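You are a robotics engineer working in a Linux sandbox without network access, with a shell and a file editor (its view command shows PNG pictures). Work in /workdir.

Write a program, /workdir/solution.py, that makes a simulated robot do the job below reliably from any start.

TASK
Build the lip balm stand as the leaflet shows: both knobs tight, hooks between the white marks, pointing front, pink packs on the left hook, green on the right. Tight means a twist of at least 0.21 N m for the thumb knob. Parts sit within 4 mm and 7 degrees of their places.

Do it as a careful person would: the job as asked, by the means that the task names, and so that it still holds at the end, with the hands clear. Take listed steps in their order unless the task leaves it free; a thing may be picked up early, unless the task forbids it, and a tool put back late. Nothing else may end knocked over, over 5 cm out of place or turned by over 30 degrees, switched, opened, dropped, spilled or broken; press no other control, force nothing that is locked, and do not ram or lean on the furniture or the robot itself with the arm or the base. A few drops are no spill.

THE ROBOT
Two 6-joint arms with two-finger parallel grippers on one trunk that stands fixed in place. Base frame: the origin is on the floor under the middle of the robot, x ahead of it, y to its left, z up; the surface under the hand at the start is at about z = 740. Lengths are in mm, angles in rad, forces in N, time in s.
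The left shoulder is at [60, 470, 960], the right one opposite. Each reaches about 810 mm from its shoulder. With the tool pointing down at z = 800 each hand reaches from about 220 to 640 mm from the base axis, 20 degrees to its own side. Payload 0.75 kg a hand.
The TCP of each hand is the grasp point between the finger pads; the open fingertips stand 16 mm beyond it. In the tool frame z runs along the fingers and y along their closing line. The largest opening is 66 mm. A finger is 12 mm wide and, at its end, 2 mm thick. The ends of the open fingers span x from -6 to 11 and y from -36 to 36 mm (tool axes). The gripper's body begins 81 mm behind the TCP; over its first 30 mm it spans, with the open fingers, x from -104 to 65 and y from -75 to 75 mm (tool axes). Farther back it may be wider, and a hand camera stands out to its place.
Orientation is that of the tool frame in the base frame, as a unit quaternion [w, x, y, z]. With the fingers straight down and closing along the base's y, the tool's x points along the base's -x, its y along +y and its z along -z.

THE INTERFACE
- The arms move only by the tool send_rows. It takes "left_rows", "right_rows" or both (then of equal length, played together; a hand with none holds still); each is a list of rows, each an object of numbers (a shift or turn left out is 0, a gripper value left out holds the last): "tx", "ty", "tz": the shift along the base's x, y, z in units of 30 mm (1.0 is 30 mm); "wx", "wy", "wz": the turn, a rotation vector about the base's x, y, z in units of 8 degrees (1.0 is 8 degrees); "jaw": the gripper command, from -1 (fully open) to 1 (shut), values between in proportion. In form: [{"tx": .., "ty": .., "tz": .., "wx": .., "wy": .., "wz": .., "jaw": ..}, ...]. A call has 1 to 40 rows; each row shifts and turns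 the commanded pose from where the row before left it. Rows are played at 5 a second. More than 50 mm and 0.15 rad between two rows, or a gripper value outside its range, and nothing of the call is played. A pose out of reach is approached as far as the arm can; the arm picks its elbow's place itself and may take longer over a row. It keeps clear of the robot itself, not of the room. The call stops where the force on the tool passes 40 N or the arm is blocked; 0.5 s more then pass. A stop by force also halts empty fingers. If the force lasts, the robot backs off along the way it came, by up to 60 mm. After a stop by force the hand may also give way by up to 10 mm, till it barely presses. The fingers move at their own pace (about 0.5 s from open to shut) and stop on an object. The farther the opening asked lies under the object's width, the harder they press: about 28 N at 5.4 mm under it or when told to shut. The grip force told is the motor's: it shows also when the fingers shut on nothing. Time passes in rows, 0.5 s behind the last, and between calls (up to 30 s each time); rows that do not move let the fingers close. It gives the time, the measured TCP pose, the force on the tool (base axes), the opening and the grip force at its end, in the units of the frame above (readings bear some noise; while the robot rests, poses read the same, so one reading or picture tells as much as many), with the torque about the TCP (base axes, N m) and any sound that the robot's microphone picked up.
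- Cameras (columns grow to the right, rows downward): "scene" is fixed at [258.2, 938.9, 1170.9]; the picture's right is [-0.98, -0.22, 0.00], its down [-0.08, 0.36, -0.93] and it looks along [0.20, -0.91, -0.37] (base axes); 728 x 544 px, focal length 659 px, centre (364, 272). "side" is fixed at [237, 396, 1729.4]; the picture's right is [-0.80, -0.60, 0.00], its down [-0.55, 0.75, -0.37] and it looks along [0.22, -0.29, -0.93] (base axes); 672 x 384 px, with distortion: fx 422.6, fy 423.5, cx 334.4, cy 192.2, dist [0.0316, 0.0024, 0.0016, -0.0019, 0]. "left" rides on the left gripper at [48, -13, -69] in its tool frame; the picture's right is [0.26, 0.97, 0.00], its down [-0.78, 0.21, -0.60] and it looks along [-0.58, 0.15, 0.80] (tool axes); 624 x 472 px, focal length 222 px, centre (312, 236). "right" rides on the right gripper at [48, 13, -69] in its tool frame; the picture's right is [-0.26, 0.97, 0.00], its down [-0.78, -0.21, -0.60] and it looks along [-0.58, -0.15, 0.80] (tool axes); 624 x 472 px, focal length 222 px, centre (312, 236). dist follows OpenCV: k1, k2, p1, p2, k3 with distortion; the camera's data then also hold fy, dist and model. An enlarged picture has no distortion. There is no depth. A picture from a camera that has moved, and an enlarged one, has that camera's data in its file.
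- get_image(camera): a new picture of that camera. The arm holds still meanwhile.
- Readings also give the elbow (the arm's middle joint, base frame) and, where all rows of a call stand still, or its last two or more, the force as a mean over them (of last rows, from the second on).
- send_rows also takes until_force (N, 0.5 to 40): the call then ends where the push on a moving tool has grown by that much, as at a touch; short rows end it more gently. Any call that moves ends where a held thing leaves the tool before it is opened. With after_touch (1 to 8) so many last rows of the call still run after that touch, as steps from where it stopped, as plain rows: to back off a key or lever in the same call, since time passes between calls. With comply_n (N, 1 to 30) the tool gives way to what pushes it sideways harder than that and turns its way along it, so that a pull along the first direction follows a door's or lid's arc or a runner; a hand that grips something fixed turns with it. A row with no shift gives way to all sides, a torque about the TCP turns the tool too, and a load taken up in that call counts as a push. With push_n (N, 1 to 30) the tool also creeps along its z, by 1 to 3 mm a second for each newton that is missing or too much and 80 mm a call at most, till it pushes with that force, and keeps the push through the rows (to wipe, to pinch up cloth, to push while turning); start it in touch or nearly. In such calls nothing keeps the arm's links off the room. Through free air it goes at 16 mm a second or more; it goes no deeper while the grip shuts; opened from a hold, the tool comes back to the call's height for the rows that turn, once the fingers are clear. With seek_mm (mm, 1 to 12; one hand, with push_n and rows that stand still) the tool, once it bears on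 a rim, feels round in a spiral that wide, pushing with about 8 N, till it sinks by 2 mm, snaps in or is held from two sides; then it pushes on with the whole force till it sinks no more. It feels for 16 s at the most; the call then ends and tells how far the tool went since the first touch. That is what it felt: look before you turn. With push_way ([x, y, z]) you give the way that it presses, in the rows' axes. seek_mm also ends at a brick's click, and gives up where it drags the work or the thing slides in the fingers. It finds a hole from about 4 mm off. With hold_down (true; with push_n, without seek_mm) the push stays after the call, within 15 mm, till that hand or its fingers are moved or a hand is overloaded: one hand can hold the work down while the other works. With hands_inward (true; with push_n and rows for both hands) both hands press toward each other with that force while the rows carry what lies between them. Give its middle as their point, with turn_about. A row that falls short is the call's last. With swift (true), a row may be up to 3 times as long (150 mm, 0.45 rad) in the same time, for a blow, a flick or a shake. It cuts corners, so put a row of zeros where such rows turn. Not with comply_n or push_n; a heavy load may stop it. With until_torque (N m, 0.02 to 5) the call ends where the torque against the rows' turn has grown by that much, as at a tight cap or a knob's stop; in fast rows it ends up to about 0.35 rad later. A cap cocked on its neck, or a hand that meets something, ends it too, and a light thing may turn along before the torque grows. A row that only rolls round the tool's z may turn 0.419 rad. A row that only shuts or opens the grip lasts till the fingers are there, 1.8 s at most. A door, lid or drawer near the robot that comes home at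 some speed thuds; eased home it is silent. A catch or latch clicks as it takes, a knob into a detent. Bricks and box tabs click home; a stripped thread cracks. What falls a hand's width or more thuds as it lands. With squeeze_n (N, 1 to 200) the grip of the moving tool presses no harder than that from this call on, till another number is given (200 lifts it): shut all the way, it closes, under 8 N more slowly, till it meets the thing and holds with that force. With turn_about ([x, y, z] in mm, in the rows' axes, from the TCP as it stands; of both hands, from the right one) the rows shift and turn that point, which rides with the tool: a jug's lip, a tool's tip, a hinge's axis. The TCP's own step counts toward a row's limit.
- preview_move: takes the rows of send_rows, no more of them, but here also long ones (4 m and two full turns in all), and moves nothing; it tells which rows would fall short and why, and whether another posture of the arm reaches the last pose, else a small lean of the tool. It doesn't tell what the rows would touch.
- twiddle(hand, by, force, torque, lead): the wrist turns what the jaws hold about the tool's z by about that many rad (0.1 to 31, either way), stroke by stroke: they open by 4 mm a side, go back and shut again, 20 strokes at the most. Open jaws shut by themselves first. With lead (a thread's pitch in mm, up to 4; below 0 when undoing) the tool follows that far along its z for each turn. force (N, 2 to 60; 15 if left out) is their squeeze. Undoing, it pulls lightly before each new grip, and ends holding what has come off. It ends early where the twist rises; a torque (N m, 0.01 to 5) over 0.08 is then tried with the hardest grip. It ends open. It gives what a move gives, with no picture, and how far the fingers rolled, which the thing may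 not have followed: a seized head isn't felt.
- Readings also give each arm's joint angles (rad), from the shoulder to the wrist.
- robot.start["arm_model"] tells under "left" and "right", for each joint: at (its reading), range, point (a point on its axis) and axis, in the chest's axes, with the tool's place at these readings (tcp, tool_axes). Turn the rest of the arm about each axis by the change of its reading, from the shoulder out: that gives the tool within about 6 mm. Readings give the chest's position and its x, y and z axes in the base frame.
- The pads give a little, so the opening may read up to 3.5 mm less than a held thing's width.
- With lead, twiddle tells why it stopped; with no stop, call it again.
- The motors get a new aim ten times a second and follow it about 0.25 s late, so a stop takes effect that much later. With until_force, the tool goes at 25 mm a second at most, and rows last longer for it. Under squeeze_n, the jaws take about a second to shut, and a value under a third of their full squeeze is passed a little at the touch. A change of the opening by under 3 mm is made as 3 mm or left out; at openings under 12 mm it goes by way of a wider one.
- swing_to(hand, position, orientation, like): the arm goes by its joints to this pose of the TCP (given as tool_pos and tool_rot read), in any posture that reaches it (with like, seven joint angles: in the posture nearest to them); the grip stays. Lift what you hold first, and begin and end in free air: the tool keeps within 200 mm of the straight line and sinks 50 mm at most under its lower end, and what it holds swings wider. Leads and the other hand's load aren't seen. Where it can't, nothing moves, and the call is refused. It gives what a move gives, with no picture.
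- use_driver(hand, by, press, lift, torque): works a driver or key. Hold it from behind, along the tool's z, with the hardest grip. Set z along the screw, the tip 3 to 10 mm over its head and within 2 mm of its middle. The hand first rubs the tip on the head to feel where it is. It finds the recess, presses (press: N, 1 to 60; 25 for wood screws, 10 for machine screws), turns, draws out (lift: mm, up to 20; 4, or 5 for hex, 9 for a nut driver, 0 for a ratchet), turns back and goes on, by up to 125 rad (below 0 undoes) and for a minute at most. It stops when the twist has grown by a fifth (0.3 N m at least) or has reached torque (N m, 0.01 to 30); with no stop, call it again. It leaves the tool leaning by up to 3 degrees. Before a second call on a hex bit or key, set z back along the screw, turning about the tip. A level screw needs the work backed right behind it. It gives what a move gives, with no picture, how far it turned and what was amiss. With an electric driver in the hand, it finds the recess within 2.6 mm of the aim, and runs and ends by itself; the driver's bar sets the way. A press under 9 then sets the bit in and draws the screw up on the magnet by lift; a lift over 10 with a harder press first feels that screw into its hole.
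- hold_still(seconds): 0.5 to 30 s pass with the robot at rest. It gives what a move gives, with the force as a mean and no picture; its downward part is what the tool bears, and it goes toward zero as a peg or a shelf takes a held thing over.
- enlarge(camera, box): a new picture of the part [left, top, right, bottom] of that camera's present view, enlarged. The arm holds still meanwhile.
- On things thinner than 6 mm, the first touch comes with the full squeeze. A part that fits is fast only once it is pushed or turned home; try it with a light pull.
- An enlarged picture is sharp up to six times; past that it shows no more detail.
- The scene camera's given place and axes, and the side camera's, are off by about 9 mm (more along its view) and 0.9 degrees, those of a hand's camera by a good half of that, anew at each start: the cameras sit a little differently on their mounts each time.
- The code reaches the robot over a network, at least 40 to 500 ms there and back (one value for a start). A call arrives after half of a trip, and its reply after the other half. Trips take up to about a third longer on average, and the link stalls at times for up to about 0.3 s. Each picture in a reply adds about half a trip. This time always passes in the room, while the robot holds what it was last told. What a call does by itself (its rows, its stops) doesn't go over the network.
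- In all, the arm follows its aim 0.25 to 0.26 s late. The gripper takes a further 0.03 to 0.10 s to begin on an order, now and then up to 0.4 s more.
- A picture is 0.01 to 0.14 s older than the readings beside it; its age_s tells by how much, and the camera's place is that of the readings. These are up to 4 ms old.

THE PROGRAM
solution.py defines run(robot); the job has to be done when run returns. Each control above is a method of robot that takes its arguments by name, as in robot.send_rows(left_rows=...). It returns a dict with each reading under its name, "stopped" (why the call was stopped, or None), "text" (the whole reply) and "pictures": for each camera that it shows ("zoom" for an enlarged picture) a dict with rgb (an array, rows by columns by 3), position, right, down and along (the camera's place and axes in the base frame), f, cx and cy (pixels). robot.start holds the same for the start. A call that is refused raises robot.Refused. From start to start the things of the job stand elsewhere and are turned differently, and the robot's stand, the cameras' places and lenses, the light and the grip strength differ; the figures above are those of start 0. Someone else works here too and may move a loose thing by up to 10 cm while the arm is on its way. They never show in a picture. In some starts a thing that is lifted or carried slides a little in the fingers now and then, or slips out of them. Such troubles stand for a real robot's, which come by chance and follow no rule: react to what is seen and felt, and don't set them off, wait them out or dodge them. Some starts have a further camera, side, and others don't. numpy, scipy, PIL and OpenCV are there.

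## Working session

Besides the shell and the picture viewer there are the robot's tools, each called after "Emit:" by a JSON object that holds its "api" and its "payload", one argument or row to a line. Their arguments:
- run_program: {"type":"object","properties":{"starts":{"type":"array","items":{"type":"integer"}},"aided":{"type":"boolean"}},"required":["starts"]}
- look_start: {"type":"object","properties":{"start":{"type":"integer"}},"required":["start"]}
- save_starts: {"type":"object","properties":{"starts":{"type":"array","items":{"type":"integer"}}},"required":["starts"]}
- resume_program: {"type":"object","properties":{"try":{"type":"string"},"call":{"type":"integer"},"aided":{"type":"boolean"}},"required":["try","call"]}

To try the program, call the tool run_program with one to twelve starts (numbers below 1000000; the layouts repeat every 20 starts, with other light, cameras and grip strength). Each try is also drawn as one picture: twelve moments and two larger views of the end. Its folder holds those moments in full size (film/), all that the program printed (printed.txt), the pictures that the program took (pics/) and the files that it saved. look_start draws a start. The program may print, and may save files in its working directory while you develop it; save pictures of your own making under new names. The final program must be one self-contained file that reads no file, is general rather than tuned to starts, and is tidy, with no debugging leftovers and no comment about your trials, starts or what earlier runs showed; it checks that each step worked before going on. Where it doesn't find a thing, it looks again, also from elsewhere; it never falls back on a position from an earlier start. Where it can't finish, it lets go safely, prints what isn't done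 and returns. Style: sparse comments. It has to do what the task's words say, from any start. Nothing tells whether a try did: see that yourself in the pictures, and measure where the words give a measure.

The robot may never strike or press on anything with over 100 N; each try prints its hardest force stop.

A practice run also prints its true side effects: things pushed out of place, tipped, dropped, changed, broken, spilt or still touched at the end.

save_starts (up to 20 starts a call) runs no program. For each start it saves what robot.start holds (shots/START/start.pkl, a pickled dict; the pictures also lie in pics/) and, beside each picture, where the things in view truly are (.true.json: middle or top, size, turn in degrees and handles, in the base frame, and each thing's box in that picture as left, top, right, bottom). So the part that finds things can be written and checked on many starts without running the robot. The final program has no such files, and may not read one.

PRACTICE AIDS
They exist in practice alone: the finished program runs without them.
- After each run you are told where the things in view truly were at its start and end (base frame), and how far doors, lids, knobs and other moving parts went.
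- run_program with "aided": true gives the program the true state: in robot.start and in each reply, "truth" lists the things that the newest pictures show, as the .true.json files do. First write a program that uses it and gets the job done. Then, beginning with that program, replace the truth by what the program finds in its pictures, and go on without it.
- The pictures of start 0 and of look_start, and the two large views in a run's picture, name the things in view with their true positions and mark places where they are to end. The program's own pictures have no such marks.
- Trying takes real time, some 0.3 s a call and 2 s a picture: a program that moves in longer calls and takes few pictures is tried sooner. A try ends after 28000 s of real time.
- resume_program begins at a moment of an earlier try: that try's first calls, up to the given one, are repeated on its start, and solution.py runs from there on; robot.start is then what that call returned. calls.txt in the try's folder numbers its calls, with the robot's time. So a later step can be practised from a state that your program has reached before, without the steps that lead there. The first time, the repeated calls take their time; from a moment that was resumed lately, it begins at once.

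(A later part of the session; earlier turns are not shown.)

```bash
cd /workdir; cat src/h_find.py src/j_main.py
```

```text
from g_plan import *

# ---------------------------------------------------------------- finding things

CELL, WINDOW = 1.5, 180
TILES = [np.array([x, y, TABLE]) for x, ys in ((450, (-130, 200, 440)), (360, (330, 70, -200)), (570, (400, 150, -100, -330))) for y in ys]
FLAT, FALLEN = np.array([5, 5, 0.1, 0.001, 0.001, 0.05]), np.array([5, 5, 5, 0.1, 0.1, 0.08])
ON_RAIL, IN_SLOT = np.array([3, 0.5, 0.5, 0.03, 0.01, 0.02]), np.array([1.5, 1.5, 1, 0.05, 0.02, 0.02])


def silhouette(shape, rest, count=90):
    """Points of the outline as seen from above, with the direction (0 to 15) in which each edge faces."""
    found = []
    for lean in circle(140, 4) + [30, 40, 400]:
        eye = apply(inverse(rest), lean)
        a, b, out, visible, polarity = shape.lines(eye)
        along, out = (b - a) @ rest[:3, :3].T, out @ rest[:3, :3].T
        lengths = np.sqrt(norm(along)) * shape.edges[:, 14] * visible * (polarity != 0) * (np.abs(unit(along)[:, 2]) < 0.5)
        at = np.interp(np.linspace(0.01, lengths.sum() - 0.01, count // 4), np.r_[0, np.cumsum(lengths)], np.arange(len(a) + 1))
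        k, share = at.astype(int), at[:, None] % 1
        points = a[k] + (b - a)[k] * share
        normal = np.cross(along[k], Z)
        normal *= np.sign((normal * out[k]).sum(1) * polarity[k])[:, None]
        shown = ~hidden(points, eye, shape.solids, -0.05)
        found.append(np.c_[apply(rest, points), np.arctan2(normal[:, 1], normal[:, 0]) * 8 / np.pi][shown])
    return np.concatenate(found)


class Plot:
    """A picture laid out flat on the table round a centre, less what is known to be there."""

    def __init__(self, world, picture, centre):
        self.picture, self.centre, self.maps, x = picture, centre, {}, world.belief.x
        ground = picture.ground(np.mgrid[0:picture.size[1]:6, 0:picture.size[0]:6][::-1].transpose(1, 2, 0) + 2.5)

        def clear_of(solids):
            covered = hidden(ground.reshape(-1, 3), picture.camera.pose[:3, 3], solids, 2).reshape(ground.shape[:2])
            return cv2.resize(1 - covered.astype(np.float32), tuple(picture.size))

        self.open = clear_of([solid for arm in world.arms for solid in arm.solids(x)])
        self.unlike = {tone: clear_of([solid for body in world.things if body.shape.tone == tone
                                       for solid in carried(body.shape.solids, body.pose)]) for tone in (None, *TONES)}
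        weights = (self.open[2::6, 2::6] > 0.5) * 1.0 + (np.abs(ground[..., :2] - [420, 100]) < [160, 450]).all(-1)
        self.table = np.median(picture.log[2::6, 2::6][weights == weights.max()], 0)
        for body in world.things:
            for pixel in Marks(picture, body, world.cover(body, x), x, np.zeros((len(x), 0)), 2000).pixel:
                cv2.circle(self.open, tuple(map(int, pixel.round())), 4, 0, -1)

    def tinge(self, colours, tone):
        return np.clip((self.table - colours) @ TONES.get(tone, 0 * X) / (1.2 if tone == "dark" else 0.4), 0, 1).astype(np.float32)

    def stands_out(self, marks, solids):
        """Whether a coloured thing shows its colour along its outline, or a bright one two sides with the table beyond."""
        picture, tone, outer = marks.picture, marks.body.shape.tone, marks.polarity > 0
        at = (marks.pixel + marks.normal * marks.scale[:, None] * (-2 if tone else 5))[outer]
        colours = picture.log[tuple(np.clip(at, 0, picture.size - 1).astype(int).T[::-1])]
        if tone:
            return (self.tinge(colours, tone) > 0.35).sum() > 0.5 * len(at)
        side = marks.normal @ np.linalg.eigh(marks.normal.T @ marks.normal)[1][:, 1] > 0
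        closed = all(marks.hits[outer & k].sum() > 0.35 * (outer & k).sum() for k in (side, ~side))
        change = (colours - self.table)[~hidden(picture.ground(at), picture.camera.pose[:3, 3], solids, 2)]
        return closed and ((np.abs(change.mean(1) + 0.1) < 0.45) & (np.ptp(change, axis=1) < 0.15)).sum() >= 0.7 * len(change)

    def layers(self, tone, height, reach):
        """The maps of edges at this height, and last that of the tone."""
        if (tone, height, reach) not in self.maps:
            steps, picture = np.arange(-WINDOW, WINDOW) * CELL, self.picture
            points = self.centre + np.dstack([*np.meshgrid(steps, steps), np.full((len(steps),) * 2, height)])
            at = picture.pixel(apply(inverse(picture.camera.pose), points)).astype(np.float32)
            flat = cv2.remap(picture.log, at, None, cv2.INTER_LINEAR, borderMode=cv2.BORDER_REPLICATE)
            mask = cv2.remap(self.open * self.unlike[tone], at, None, cv2.INTER_LINEAR)
            tinge = self.tinge(flat, tone)
            tinge = (tinge - 0.8 * cv2.blur(tinge, (10 * reach ** 2 + 1,) * 2)) * mask
            maps = np.r_[edge_maps(flat, tone, reach, 2 * picture.grain, mask), [tinge]]
            self.maps[tone, height, reach] = np.pad(maps[:, ::2, ::2], ((0, 0), (60, 60), (60, 60)))
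        return self.maps[tone, height, reach]

    def guesses(self, shape, rest, count):
        """The likeliest poses of the shape, resting in this way, with their scores."""
        marks, scores = silhouette(shape, rest), []
        inner = apply(rest, shape.balls[np.linspace(0, len(shape.balls) - 1, 25).astype(int), :3])
        marks, reach = np.r_[marks, np.c_[inner, np.full(25, np.nan)]], 4 if np.ptp(marks[:, :2], axis=0).min() > 55 else 2
        turns = np.linspace(0, 2 * np.pi, 16 + int(2 * norm(marks[:, :2]).max() / reach), endpoint=False)
        for turn in turns:
            cells, total = (apply(spin(turn * Z), marks[:, :3])[:, :2] / CELL / 2 + 60).round().astype(int), 0
            ways = np.nan_to_num((marks[:, 3] + turn * 8 / np.pi).round() % 16, nan=16).astype(int)
            for (u, v), height, way in zip(cells, 6 * (marks[:, 2] / 6).round(), ways):
                total = total + self.layers(shape.tone, height, reach)[way, v:v + WINDOW, u:u + WINDOW]
            scores.append(total / len(marks))
        best, turns, found = np.max(scores, 0), turns[np.argmax(scores, 0)], []
        for _ in range(count):
            v, u = np.unravel_index(best.argmax(), best.shape)
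            place = shift(self.centre + CELL * np.array([2 * u - WINDOW, 2 * v - WINDOW, 0]))
            found.append((best[v, u], place @ spin(turns[v, u] * Z) @ rest))
            cv2.circle(best, (int(u), int(v)), 2 * reach + 1, -1, -1)
        return found


class Finder:
    def __init__(self, world):
        self.world, self.eyes, self.leads = world, [], []

    def rate(self, plot, picture, body, pose, sigmas):
        """How well the body fits near this pose, its pose then, and the match."""
        world, balls = self.world, body.shape.balls
        body.place(None, pose, sigmas, body.shape.middle)
        body.tie(picture.camera)
        match = Match(world.belief, [(picture, body)], world.cover).run(2)
        x = world.belief.x + match.basis @ match.z
        pose, camera, cover = body.state(x)[0], picture.camera.state(x)[0], world.cover(body, x)
        points = apply(pose, balls[:, :3])
        shown = picture.inside(apply(inverse(camera), points)) & ~hidden(points, camera[:3, 3], cover)
        others = [(ALOFT @ M, half) for M, half in world.blocks(world.members(body), room=False)]
        likely = (match.count >= 12 and match.quality > 0.2 and plot.stands_out(match.marks[0], cover)
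                  and block_gap(moved_balls(ALOFT @ pose, balls * [1, 1, 1, 0]), others) > -1)
        return match.quality * likely * min(1, shown.mean() / 0.7), pose, match

    def spot(self, plot, body, fallen):
        """Looks for a lost body in the plot, and once more closely at what might be it."""
        world, camera, middle = self.world, plot.picture.camera, body.shape.middle
        sigmas = 2.2 * FLAT if body.kind in LARGE else FALLEN if fallen else FLAT

        def rank(picture, poses):
            return sorted((self.rate(plot, picture, body, pose, sigmas)[:2] for pose in poses), key=lambda entry: -entry[0])

        guesses = [guess for rest in RESTS[body.kind][:None if fallen else 1] for guess in plot.guesses(body.shape, rest, 6)]
        poses = [pose for score, pose in sorted(guesses, key=lambda guess: -guess[0])[:8] if score > 0.06]
        poses = [pose for quality, pose in rank(plot.picture, poses)[:5] if quality > 0.3]
        while poses:
            middles = apply(np.array(poses), middle)
            near, picture = norm(middles - middles[0]) < 45, world.snap(camera, apply(poses[0], body.shape.corners), 35)
            pose = rank(picture, itertools.compress(poses, near))[0][1]
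            (quality, pose), (rival, _) = rank(picture, [pose, spin(np.pi * Z, apply(pose, middle)) @ pose])
            if quality > (0.5 if body.shape.tone else 0.58) and (quality > rival + 0.1 or body.kind not in ("foot", "block", "post")):
                self.rate(plot, picture, body, pose, sigmas)[2].accept()
                world.admit(body)
                return True
            if quality > 0.42:
                self.leads.append(apply(pose, middle))
            poses = list(itertools.compress(poses, ~near))
        return False

    def scan(self, centre, kinds, fallen):
        """Looks down on the table round centre for lost things of these kinds."""
        world, points = self.world, centre + CUBE * [150, 150, 0]
        arm = world.nearest(centre)
        views = world.viewpoints(arm, points, self.eyes[-12:], 1, steep=(1.05, 1.55))
        if not len(views):
            return
        world.travel(arm, views[0], 66)
        picture, plot, failed = world.snap(arm.camera, points, 100), None, []
        self.eyes.append(arm.camera.pose[:3, 3])
        for body in world.all(*LARGE):
            world.fit(picture, body)
        for body in sorted(world.lost, key=lambda body: list(NAMES).index(body.kind)):
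            if body.kind in kinds and body.kind not in failed and (body.shape.tone or len(world.all(*LARGE)) == 3):
                plot = plot or Plot(world, picture, centre)
                if self.spot(plot, body, fallen):
                    plot = None
                else:
                    failed.append(body.kind)

    def probe(self, body, parent, local, sigmas, pivot=0 * Z):
        """Looks whether a lost body is at this seat."""
        world = self.world
        body.place(parent, local, sigmas, pivot)
        world.admit(body)
        try:
            world.survey(body, parent, outline(body), tolerance(3, 3, 6, 6), world.nearest(body.pose[:3, 3]), 2)
        except Missing:
            world.forget(body)
        return body in world.things

    def search_block(self, block):
        """Looks for lost hooks on the block's rail and for lost packs in its slots."""
        world = self.world
        seats = [(shift(x, 120, 56), ON_RAIL, ["hook"]) for x in (-HOOK_X, HOOK_X)]
        seats += [(shift(x, y, 3.5), IN_SLOT, PACKS[::1 if (x < 0) == (y < -90) else -1]) for y in (-122, -57) for x in (-HOOK_X, HOOK_X)]
        for seat, sigmas, kinds in seats:
            for kind in kinds:
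                vacant = not any(thing.parent is block and norm(gap(thing.seat, seat)) < 20 for thing in world.things)
                for body in [body for body in world.lost if body.kind == kind and vacant][:1]:
                    self.probe(body, block, seat, sigmas)

    def acquaint(self):
        """Lets every camera see the foot and the block, so that they agree where things are."""
        world = self.world
        for body in world.all("block") + world.all("foot"):
            for arm in world.arms:
                for posture in world.viewpoints(arm, outline(body), [arm.camera.pose[:3, 3]], 1, steep=(0.7, 1.2)):
                    world.travel(arm, posture)
                    world.look(arm.camera, [body], outline(body))
            world.look(world.scene, [body], outline(body))

    def take_stock(self, near=None):
        """Finds all that is lost, beginning near where it was last believed to be."""
        world, searched, scanned = self.world, False, []
        tiles = TILES if near is None else [near] * 2 + sorted(TILES, key=lambda tile: norm(tile - near))
        tiles, self.leads = tiles + TILES, []
        while True:
            if not searched and len(world.all(*LARGE)) == 3:
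                if not world.stocked:
                    self.acquaint()
                self.search_block(world.all("block")[0])
                searched = True
            if not world.lost:
                world.stocked = True
                return
            if not tiles:
                raise Trouble("the %s can't be found" % NAMES[world.lost[0].kind])
            leads = [lead for lead in self.leads if all(norm((lead - centre)[:2]) > 80 for centre in scanned)]
            scanned.append((leads[0] if leads else tiles.pop(0)) * [1, 1, 0] + TABLE * Z)
            kinds, self.leads = [kind for kind in NAMES if searched or kind not in ("hook", *PACKS)], []
            self.scan(scanned[-1], kinds, world.stocked or len(tiles) < len(TILES))
from i_job import *

# ---------------------------------------------------------------- the job

ATTEMPTS = 8


class Job:
    def __init__(self, robot):
        self.world = World(robot)
        self.hands, self.finder = Hands(self.world), Finder(self.world)
        self.planner = self.hands.planner
        self.base, self.steps = leaflet_steps()
        self.places = sum(self.steps, [])
        self.base.part = next(body for body in self.world.lost if body.kind == "foot")
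        self.reviewed = False

    def spares(self, kind):
        """The parts of this kind that aren't mounted; one that is in a hand comes alone."""
        loose = [part for part in self.world.all(kind) if not any(place.part is part for place in self.places)]
        return [part for part in loose if part.parent in self.world.arms] or loose

    def cost(self, part, place):
        plan = self.planner.plan(part, place.ways(self.base.part.pose))
        return plan.cost if plan else 40

    def choose(self, places):
        """The price of the place to fill next, its part and the place, with an eye on the step's other place."""
        loads, options = [arm.load for arm in self.world.arms if arm.load], []
        for place in places:
            for part in self.spares(place.kind):
                price, kept = self.cost(part, place), (part.parent, part.local)
                total = price - 100 * (part in loads)
                part.parent, part.local, place.part = self.base.part, place.nominal, part
                for other in places:
                    if other is not place and not loads:
                        total += 0.9 * min([self.cost(spare, other) for spare in self.spares(other.kind)], default=0)
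                (part.parent, part.local), place.part = kept, None
                options.append((total, price, part, place))
        return min(options, key=lambda option: option[0])[1:]

    def draw_foot(self):
        """Draws the foot toward where the hands get at it best; False if that can't be done."""
        pull = None if any(arm.load for arm in self.world.arms) else self.planner.drag(self.base.part)
        if pull:
            self.hands.drag(self.base.part, *pull)
        return bool(pull)

    def mount(self, part, place):
        hands, self.reviewed = self.hands, False
        seat = place.seat @ place.turn(hands.fetch(part, place.ways(self.base.part.pose)))
        skill = dict(post=hands.set_post, bar=hands.set_bar, knob=hands.set_knob, hook=hands.set_hook).get(place.kind, hands.set_pack)
        skill(part, place, seat)

    def misfit(self, place):
        """Looks how far a mounted part is from its seat."""
        world, part, support, pivot = self.world, place.part, place.on.part, place.fit.pivot
        part.loosen(np.divide(place.fit.sigmas, 2))
        world.survey(part, support, np.r_[outline(part), around(apply(part.pose, pivot), 30)], tolerance(0.9, 0.9, 2, 2.5),
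                     world.nearest(part.pose[:3, 3]), 2, [support.parent] * bool(support.parent))
        return gap(place.seat @ shift(pivot), part.seat @ shift(pivot))

    def finish(self, place):
        """Tightens, or checks and corrects, a part that has been put in its place."""
        if place.kind == "knob":
            self.hands.tighten(place.part, place.on.part)
        elif (np.abs(self.misfit(place)) > place.fit.limits).any():
            place.corrections += 1
            if place.corrections <= 4 and self.correct(place):
                return
            print("The %s may sit amiss." % place.name)
        place.done = True

    def correct(self, place):
        """Slides a hook or a pack to its place; a post or the bar is left to be taken up again."""
        part = place.part
        if place.kind in ("post", "bar"):
            place.part = None
            return True
        plan = self.planner.shifting(part, place.on.part.pose @ place.seat)
        if plan:
            self.reviewed = False
            self.hands.grasp(plan.arm, part, plan.grip)
            place.part = None
            (self.hands.slide_hook if place.kind == "hook" else self.hands.slide_pack)(part, place)
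        return bool(plan)

    def advance(self):
        """Does the next thing that the leaflet asks for; at the end it checks the hooks and packs once more."""
        step = next((step for step in self.steps if not all(place.done for place in step)), None)
        if step is None:
            for place in sum(self.steps[3:], []):
                place.done, self.reviewed = False, True
            return
        waiting = [place for place in step if not place.done]
        begun = [place for place in waiting if place.part]
        if begun:
            return self.finish(begun[0])
        ahead = waiting + (self.steps[4] if step is self.steps[3] else [])
        if not all(self.planner.reaches(place, self.base.part) for place in ahead) and self.draw_foot():
            return
        price, part, place = self.choose(waiting)
        if price < 40 or not self.draw_foot():
            self.mount(part, place)

    def withdraw(self, arm):
        """Frees the hand from whatever it was doing."""
        world, part, arm.ahead = self.world, arm.load, []
        if not part:
            if world.clearance(arm, arm.width)(arm.q[None])[0] < 15:
                arm.grip(min(66, max(arm.width + 8, 14)))
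                world.retreat(arm)
            return
        for place in self.places:
            if place.kind == part.kind and not place.part and place.on.part in world.things:
                corners = place.on.part.pose @ place.way
                way = np.array([pose[:3, 3] for a, b in zip(corners, corners[1:]) for pose in between(a, b, 4)])
                k = np.argmin(norm(way - part.pose[:3, 3]))
                if k and norm(way[k] - part.pose[:3, 3]) < 30:
                    path = arm.solve(np.array([shift(point - way[k]) @ arm.pose for point in way[k::-1]]))
                    if arm.chain.follows(path):
                        world.make_room(arm, path)
                        arm.drive(path)
                    return

    def recover(self, trouble):
        """Gets the hands clear and finds again what has gone missing."""
        world, near = self.world, None
        body = trouble.body if isinstance(trouble, Missing) and trouble.body in world.things else None
        for arm in world.arms:
            self.withdraw(arm)
        if body and body.parent in world.arms:
            if not self.hands.find_in_hand(body):
                self.hands.lay_down(body)
        elif body:
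            world.forget(body)
        for place in self.places:
            if place.part not in world.things:
                place.part, place.done = None, False
        for lost in [lost for lost in world.lost if world.stocked]:
            near = apply(lost.pose, lost.shape.middle)
            for place in self.places:
                if place.kind == lost.kind and not place.part and place.on.part in world.things and lost in world.lost:
                    if norm(gap(place.on.part.pose @ place.seat, lost.pose)[:3]) < 90 and self.finder.probe(
                            lost, place.on.part, place.seat, np.add(place.fit.sigmas, place.fit.stray), place.fit.pivot):
                        place.part = lost
        self.finder.take_stock(near)

    def let_go(self):
        """Leaves both hands empty and clear of the work, as far as that can be done."""
        for arm in sorted(self.world.arms, key=lambda arm: bool(arm.load)) * 2:
            try:
                self.withdraw(arm)
                if arm.load:
                    self.hands.lay_down(arm.load)
                self.world.park(arm)
            except Trouble as trouble:
                print("While withdrawing:", trouble)

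    def run(self):
        best, failures, trouble = 0, 0, Trouble()
        for arm in self.world.arms:
            self.world.gauge_fingers(arm)
        while failures < ATTEMPTS and not (self.reviewed and all(place.done for place in self.places)):
            try:
                if trouble:
                    self.recover(trouble)
                trouble = None
                self.advance()
            except Trouble as new:
                print("Trying again:", new)
                trouble, failures = new, failures + 1
            if sum(place.done for place in self.places) > best:
                best, failures = best + 1, 0
        self.let_go()
        undone = [place.name for place in self.places if not place.done]
        print("Not done: " + ", ".join(undone) if undone else "The stand is built.")


def run(robot):
    Job(robot).run()
```

```bash
cd /workdir; cat dev/run.py dev/ed.py dev/ev.sh dev/seg.sh dev/stock.sh; cat solution.py; cat dev/show.py
```

```text
"""dev wrapper: logging, overlays, checkpoints"""
from tools import *
import tools,traceback,functools,f_world,d_vision,e_arm,i_job,h_find,copy,zlib
LOG=open('log.txt','w'); os.makedirs('dbg',exist_ok=True); S=dict(rec=None,pic=0,t=0,base=0); T0=time.process_time(); SERVO=[]
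def log(*a): print(f"[{S['rec'].n if S['rec'] else 0} t{S['t']:.0f} c{time.process_time()-T0:.0f}]",*a,file=LOG,flush=True)
def wrapm(cls,name,after):
    f=getattr(cls,name)
    @functools.wraps(f)
    def g(s,*a,**k):
        r=f(s,*a,**k); after(s,r,*a,**k); return r
    setattr(cls,name,g)
def before(cls,name,pre):
    f=getattr(cls,name)
    @functools.wraps(f)
    def g(s,*a,**k): pre(s,*a,**k); return f(s,*a,**k)
    setattr(cls,name,g)
def _call(w,r,name,**k):
    S['t']=r.get('time',S['t'])
    if r.get('stopped') or 'out of reach' in r['text']: log('STOP',name,r.get('stopped'),r['text'][-200:].replace('\n',' ') if not r.get('stopped') else '')
    for l in r['text'].split('\n'):
        if 'sound' in l or 'heard' in l: log('SOUND',l)
wrapm(World,'call',_call)
def _snap(w,p,camera,*a,**k):
    S['pic']+=1; p.number=S['pic']; p.im=p.rgb[...,::-1].copy(); cv2.imwrite(f'dbg/{p.number}.jpg',p.im); p.truth=S['rec'].truth; p.call=S['rec'].n
    if S.get('snaps',True):
        r=w.robot; w.robot=None; P=w.belief.P; w.belief.P=P.astype(np.float32)
        pickle.dump(dict(world=w,camera=camera,f=p.f,cx=p.centre[0]+.5,cy=p.centre[1]+.5,call=p.call,truth=p.truth,points=a[0] if a else None),open(f'dbg/{p.number}.pkl','wb')); w.robot=r; w.belief.P=P
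wrapm(World,'snap',_snap)
def _run(m,r,*a,**k):
    p,b=m.pairs[0]
    if not hasattr(p,'number') or m.count<14 or sys._getframe(2).f_code.co_name=='rate': return
    x=m.belief.x+m.basis@m.z; rel=lambda x:inverse(p.camera.state(x)[0])@b.state(x)[0]@shift(b.shape.middle)
    log(f'  pic{p.number} {p.camera.name} x{p.f/p.camera.lens.f:.1f} {b.kind} q{m.quality:.2f} n{m.count} z{norm(m.z):.1f} d{mm(gap(rel(m.belief.x),rel(x)))}')
wrapm(Match,'run',_run)
def _accept(m,r):
    p=m.pairs[0][0]
    if hasattr(p,'number'): draw(m.marks,{id(p):p.im}); cv2.imwrite(f'dbg/{p.number}.jpg',p.im)
wrapm(Match,'accept',_accept)
def _fit(w,r,p,b):
    if r is False and hasattr(p,'number'):
        draw([Marks(p,b,w.cover(b,w.belief.x),w.belief.x,np.zeros((len(w.belief.x),0)))],{id(p):p.im}); cv2.imwrite(f'dbg/{p.number}.jpg',p.im); log('  NOTSEEN',b.kind,'pic',p.number)
wrapm(World,'fit',_fit)
wrapm(Arm,'settle',lambda a,r,M,point=PAD,*x,**k:log(' settle',a.hand,mm(gap(M@shift(point),a.pose@shift(point)))))
wrapm(Arm,'grip',lambda a,r,w,**k:log(' grip',a.hand,round(w,1),'->',a.width))
wrapm(World,'travel',lambda w,r,a,goal,*x,**k:log(' travel',a.hand,a.pose[:3,3].round(),'err',mm(gap(a.pose_at(goal),a.pose))))
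wrapm(World,'shy',lambda w,r,a:log('SHY',a.hand))
def terr(b,T):
    c=[np.array(t['centre']) for t in T or [] if t['name']==TN[b.kind]]
    if not c: return None
    k=apply(b.pose,b.shape.corners); e=np.array([apply(b.pose,b.shape.middle)-v for v in c]); return e[norm(e).argmin()]
def _survey(w,r,a,b,points,tol,*x,**k):
    J=w.doubt(a,b,points.mean(0),np.ones(6)); s=''
    if S['rec'].truth:
        ea=terr(a,S['rec'].truth); eb=None if b in w.arms else terr(b,S['rec'].truth)
        if ea is not None: s=f' abs{ea.round(1)}'+(f' rel{(ea-eb).round(1)}' if eb is not None else '')
    log(' survey',a.kind,'sigma',mm(np.sqrt(np.diag(J@w.belief.P@J.T)))+s)
wrapm(World,'survey',_survey)
def _plan(p,r,part,ways):
    f=lambda g:f"at{apply(g.pose,PAD).round()} z{g.entry[:3,2].round(1)} y{g.entry[:3,1].round(1)}"
    if sys._getframe(2).f_code.co_name!='cost': log('plan',part.kind,None if r is None else f'{r.cost:.1f} {r.arm.hand} {f(r.grip)}'+(f' -> {f(r.second)} H{r.meeting[:3,3].round()}' if r.second else ''))
wrapm(Planner,'plan',_plan); wrapm(Planner,'shifting',_plan)
def where(M): return f'{M[:3,3].round(1)} {np.degrees(np.arctan2(M[1,0],M[0,0])):.1f}'
wrapm(Planner,'drag',lambda p,r,foot:log('DRAG',where(foot.pose),r and (r[0].hand,apply(r[1].pose,PAD).round(),r[1].pose[:3,2].round(1),where(r[2][-1]))))
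wrapm(Hands,'drag',lambda h,r,foot,*a:log('DRAGGED',where(foot.pose)))
wrapm(Hands,'find_in_hand',lambda h,r,part:log('INHAND',r))
before(Hands,'lay_down',lambda h,part:log('LAYDOWN',part.kind))
wrapm(Job,'choose',lambda j,r,places:log('PLACE',r[2].name,round(r[0],1)))
wrapm(Job,'misfit',lambda j,r,place:log('MISFIT',place.name,mm(r)))
wrapm(Job,'correct',lambda j,r,place:log('CORRECT',place.name,r))
wrapm(Finder,'probe',lambda f,r,body,parent,*a:log('PROBE',body.kind,'on',parent.kind,r))
before(Finder,'scan',lambda f,c,kinds,fallen:log('SCAN',c.round(),[b.kind for b in f.world.lost if b.kind in kinds]))
def _rate(f,r,plot,p,b,pose,s):
    if r[2].quality>.4 and r[0]==0: log(f"   veto pic{p.number} {b.kind} q{r[2].quality:.2f}",apply(r[1],b.shape.middle).round())
    if r[0]>.3: log(f'   rate pic{p.number} {b.kind} q{r[0]:.2f}',apply(r[1],b.shape.middle).round(),r[1][:3,2].round(1),r[1][:3,0].round(1))
wrapm(Finder,'rate',_rate)
def _spot(f,r,plot,b,fallen):
    if r: e=terr(b,S['rec'].truth); log('FOUND',b.kind,where(b.pose),None if e is None else e.round(1))
wrapm(Finder,'spot',_spot)
def _recover(j,t):
    if t.__traceback__: log('TROUBLE',t,'|',' < '.join(f.name for f in traceback.extract_tb(t.__traceback__)[::-1] if f.name not in('g','run')))
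before(Job,'recover',_recover)
def _advance(j):
    n=sum(p.done for p in j.places)
    if n>S.get('n',-1): S['n']=n; save(j,n)
    if n>=S.get('until',99): raise SystemExit
before(Job,'advance',_advance)
wrapm(Hands,'sink',lambda j,r,part,target,seat,*a,**k:log(' sink',r,mm(gap(target.pose@seat,part.pose))))
wrapm(Hands,'insert',lambda j,r,part,target,seat,*a,**k:log(' inserted',part.kind,mm(gap(target.pose@seat,part.pose))))
wrapm(Hands,'thread_left',lambda j,r,*a:log(f' left {r:.1f} twist',[round(a.twist,2) for a in j.world.arms]))
wrapm(Planner,'stroke',lambda p,r,*a:sys._getframe(2).f_code.co_name=='tighten' and log('stroke',r[0] and (r[0].hand,len(r[1]),r[1][0][:3,2].round(2))))
wrapm(Arm,'drive',lambda a,r,path,*x,**k:len(path)==1 and abs(a.twist)>.25 and log(f'   twist {a.twist:.2f} w{a.width}'))
def save(job,tag):
    w=job.world; r=w.robot; w.robot=None; h,pl=job.hands,job.planner; job.hands=job.planner=None
    pickle.dump((job,S['rec'].n),open(f'ck_{tag}.pkl','wb')); w.robot=r; job.hands,job.planner=h,pl; log('CHECKPOINT',tag,'call',S['rec'].n)
def load(robot,path):
    job,n=pickle.load(open('/workdir/runs/'+path,'rb')); S['rec']=job.world.robot=Recorder(robot); S['rec'].n=n; job.hands=Hands(job.world); job.planner=job.hands.planner
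    job.world.gauge_fingers=lambda arm:None; World.__getstate__=lambda w:{k:v for k,v in vars(w).items() if k!='gauge_fingers'}
    for p in job.places: p.fit=FITS[p.kind]
    return job
def new(robot):
    S['rec']=Recorder(robot); return Job(S['rec'])
def guarded(f):
    def run(robot):
        try: f(robot)
        except SystemExit: pass
        except Exception: log(traceback.format_exc()); print(traceback.format_exc()[-400:])
        log('END')
    return run
def sub(fn,a,b,n=1):
    fn='/workdir/src/'+fn if '/' not in fn else fn
    s=open(fn).read(); assert a in s,(fn,a); open(fn,'w').write(s.replace(a,b) if n==0 else s.replace(a,b,n))
def span(fn,a,b,new):
    """replace from the start of a up to (not including) b; b=None means the end"""
    fn='/workdir/src/'+fn if '/' not in fn else fn
    s=open(fn).read(); i=s.index(a); j=s.index(b,i+1) if b else len(s); open(fn,'w').write(s[:i]+new+s[j:])
#!/bin/bash
# ev.sh RUN [pattern]: events of all starts
for d in /workdir/runs/$1*; do echo "== ${d##*/} $(tail -1 $d/log.txt | cut -d']' -f1)]"; grep -h "${2:-TROUBLE\|STOP\|SOUND\|TRUTH\|DRAG\|sink False\|Error\|REPLACED\|ADDED}" $d/log.txt | cut -c1-${3:-190} | head -${4:-12}; done
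#!/bin/bash
# seg.sh RUN from to [exclude] [width]
awk -F'[[ ]' -v a=$2 -v b=$3 '$2>=a && $2<=b' /workdir/runs/$1/log.txt | sed 's/ t[0-9]* c[0-9]*\]/]/; s/  */ /g' | grep -v "${4:-zzzz}" | cut -c1-${5:-120} | uniq
#!/bin/bash
for d in /workdir/runs/$1*; do echo "${d##*/} $(tail -1 $d/log.txt | cut -d']' -f1)] scans $(grep -c SCAN $d/log.txt) $(grep -h 'FOUND\|PROBE.*False\|NOTSEEN\|TROUBLE' $d/log.txt | cut -d']' -f2- | sed 's/ FOUND \([a-z]*\) \[[^]]*\] [-0-9.]* /\1/; s/  */ /g; s/\[ /[/; s/\.[0-9]*//g' | tr '\n' ' ')"; done
import sys; sys.path.insert(0,'/workdir/dev')
from run import *
@guarded
def run(robot):
    new(robot).run()
"""show.py RUN pic numbers... [RUN pics...] -> tmp/a.png"""
import sys,glob,cv2,numpy as np
ims=[]
for n in sys.argv[1:]:
    if '_' in n: d=(glob.glob(f'/workdir/runs/{n}')+glob.glob(f'/workdir/runs/{n}*'))[0]; tag=n.split('start')[-1]; continue
    im=cv2.resize(cv2.imread(f'{d}/dbg/{n}.jpg'),(520,392),interpolation=cv2.INTER_AREA); im=(255*(im/255.)**.7).astype(np.uint8); cv2.putText(im,tag+':'+n,(5,22),0,.8,(255,0,255),2); ims.append(im)
n=3 if len(ims)>4 or len(ims)==3 else min(2,len(ims)); ims+=[ims[0]*0]*(-len(ims)%n)
cv2.imwrite('/workdir/tmp/a.png',np.vstack([np.hstack(ims[i:i+n]) for i in range(0,len(ims),n)]))
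```

```bash
cd /workdir; ls runs/028_start0 | head -30; grep -h "left [-0-9]\|twist" runs/028_start0/log.txt | cut -c1-90 | tail -42
```

```text
calls.txt
ck_0.pkl
ck_1.pkl
ck_10.pkl
ck_11.pkl
ck_2.pkl
ck_3.pkl
ck_4.pkl
ck_5.pkl
ck_6.pkl
ck_7.pkl
ck_8.pkl
ck_9.pkl
dbg
film
film.png
log.txt
pics
printed.txt
solution.py
talk.txt
[570 t859 c57]  grip left 0 -> 30.5
[580 t868 c57]    twist 0.29 w30.0
[581 t869 c57]    twist 0.37 w30.0
[583 t871 c57]  grip left 43 -> 42.8
[586 t873 c58]  left -0.7 twist [np.float64(-0.02), np.float64(0.04)]
[589 t878 c58]  grip left 0 -> 30.4
[591 t880 c58]    twist 0.29 w30.0
[592 t881 c58]    twist 0.39 w30.0
[593 t882 c58]    twist 0.28 w30.1
[602 t890 c58]  grip left 43 -> 43.1
[604 t892 c58]  left -0.9 twist [np.float64(-0.02), np.float64(0.0)]
[608 t897 c58]  grip left 0 -> 30.8
[612 t900 c58]    twist 0.39 w29.7
[613 t901 c58]    twist 0.34 w30.2
[614 t902 c58]    twist 0.35 w30.7
[615 t903 c58]    twist 0.25 w30.8
[616 t904 c58]    twist 0.26 w30.8
[621 t908 c58]  grip left 43 -> 43.1
[623 t910 c59]  left -1.4 twist [np.float64(-0.0), np.float64(0.01)]
[628 t928 c61]  grip left 51.1 -> 51.1
[643 t954 c62]  grip left 30 -> 30.1
[657 t973 c62]  grip left 42 -> 42.3
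[663 t987 c64]  grip left 30 -> 30.2
[675 t1002 c64]  grip left 42 -> 42.3
[681 t1016 c65]  grip left 30 -> 30.2
[704 t1042 c66]  grip left 42 -> 41.7
[710 t1050 c66]  grip left 30 -> 29.7
[722 t1063 c66]  grip left 42 -> 41.7
[728 t1076 c67]  grip left 30 -> 29.7
[736 t1087 c67]  grip left 42 -> 42.1
[743 t1107 c68]  grip left 30 -> 30.2
[751 t1116 c68]  grip left 42 -> 42.1
[781 t1181 c73]  grip left 0 -> 3.4
[804 t1214 c77]  grip left 14.4 -> 14.4
[830 t1252 c79]  grip left 0 -> 3.4
[853 t1290 c81]  grip left 14.4 -> 14.4
[866 t1306 c82]  grip left 0 -> 3.4
[886 t1339 c85]  grip left 14.4 -> 14.4
[901 t1360 c87]  grip left 0 -> 1.3
[919 t1392 c90]  grip left 12.1 -> 12.0
[933 t1412 c91]  grip left 0 -> 1.1
[949 t1440 c94]  grip left 12.1 -> 12.0
```

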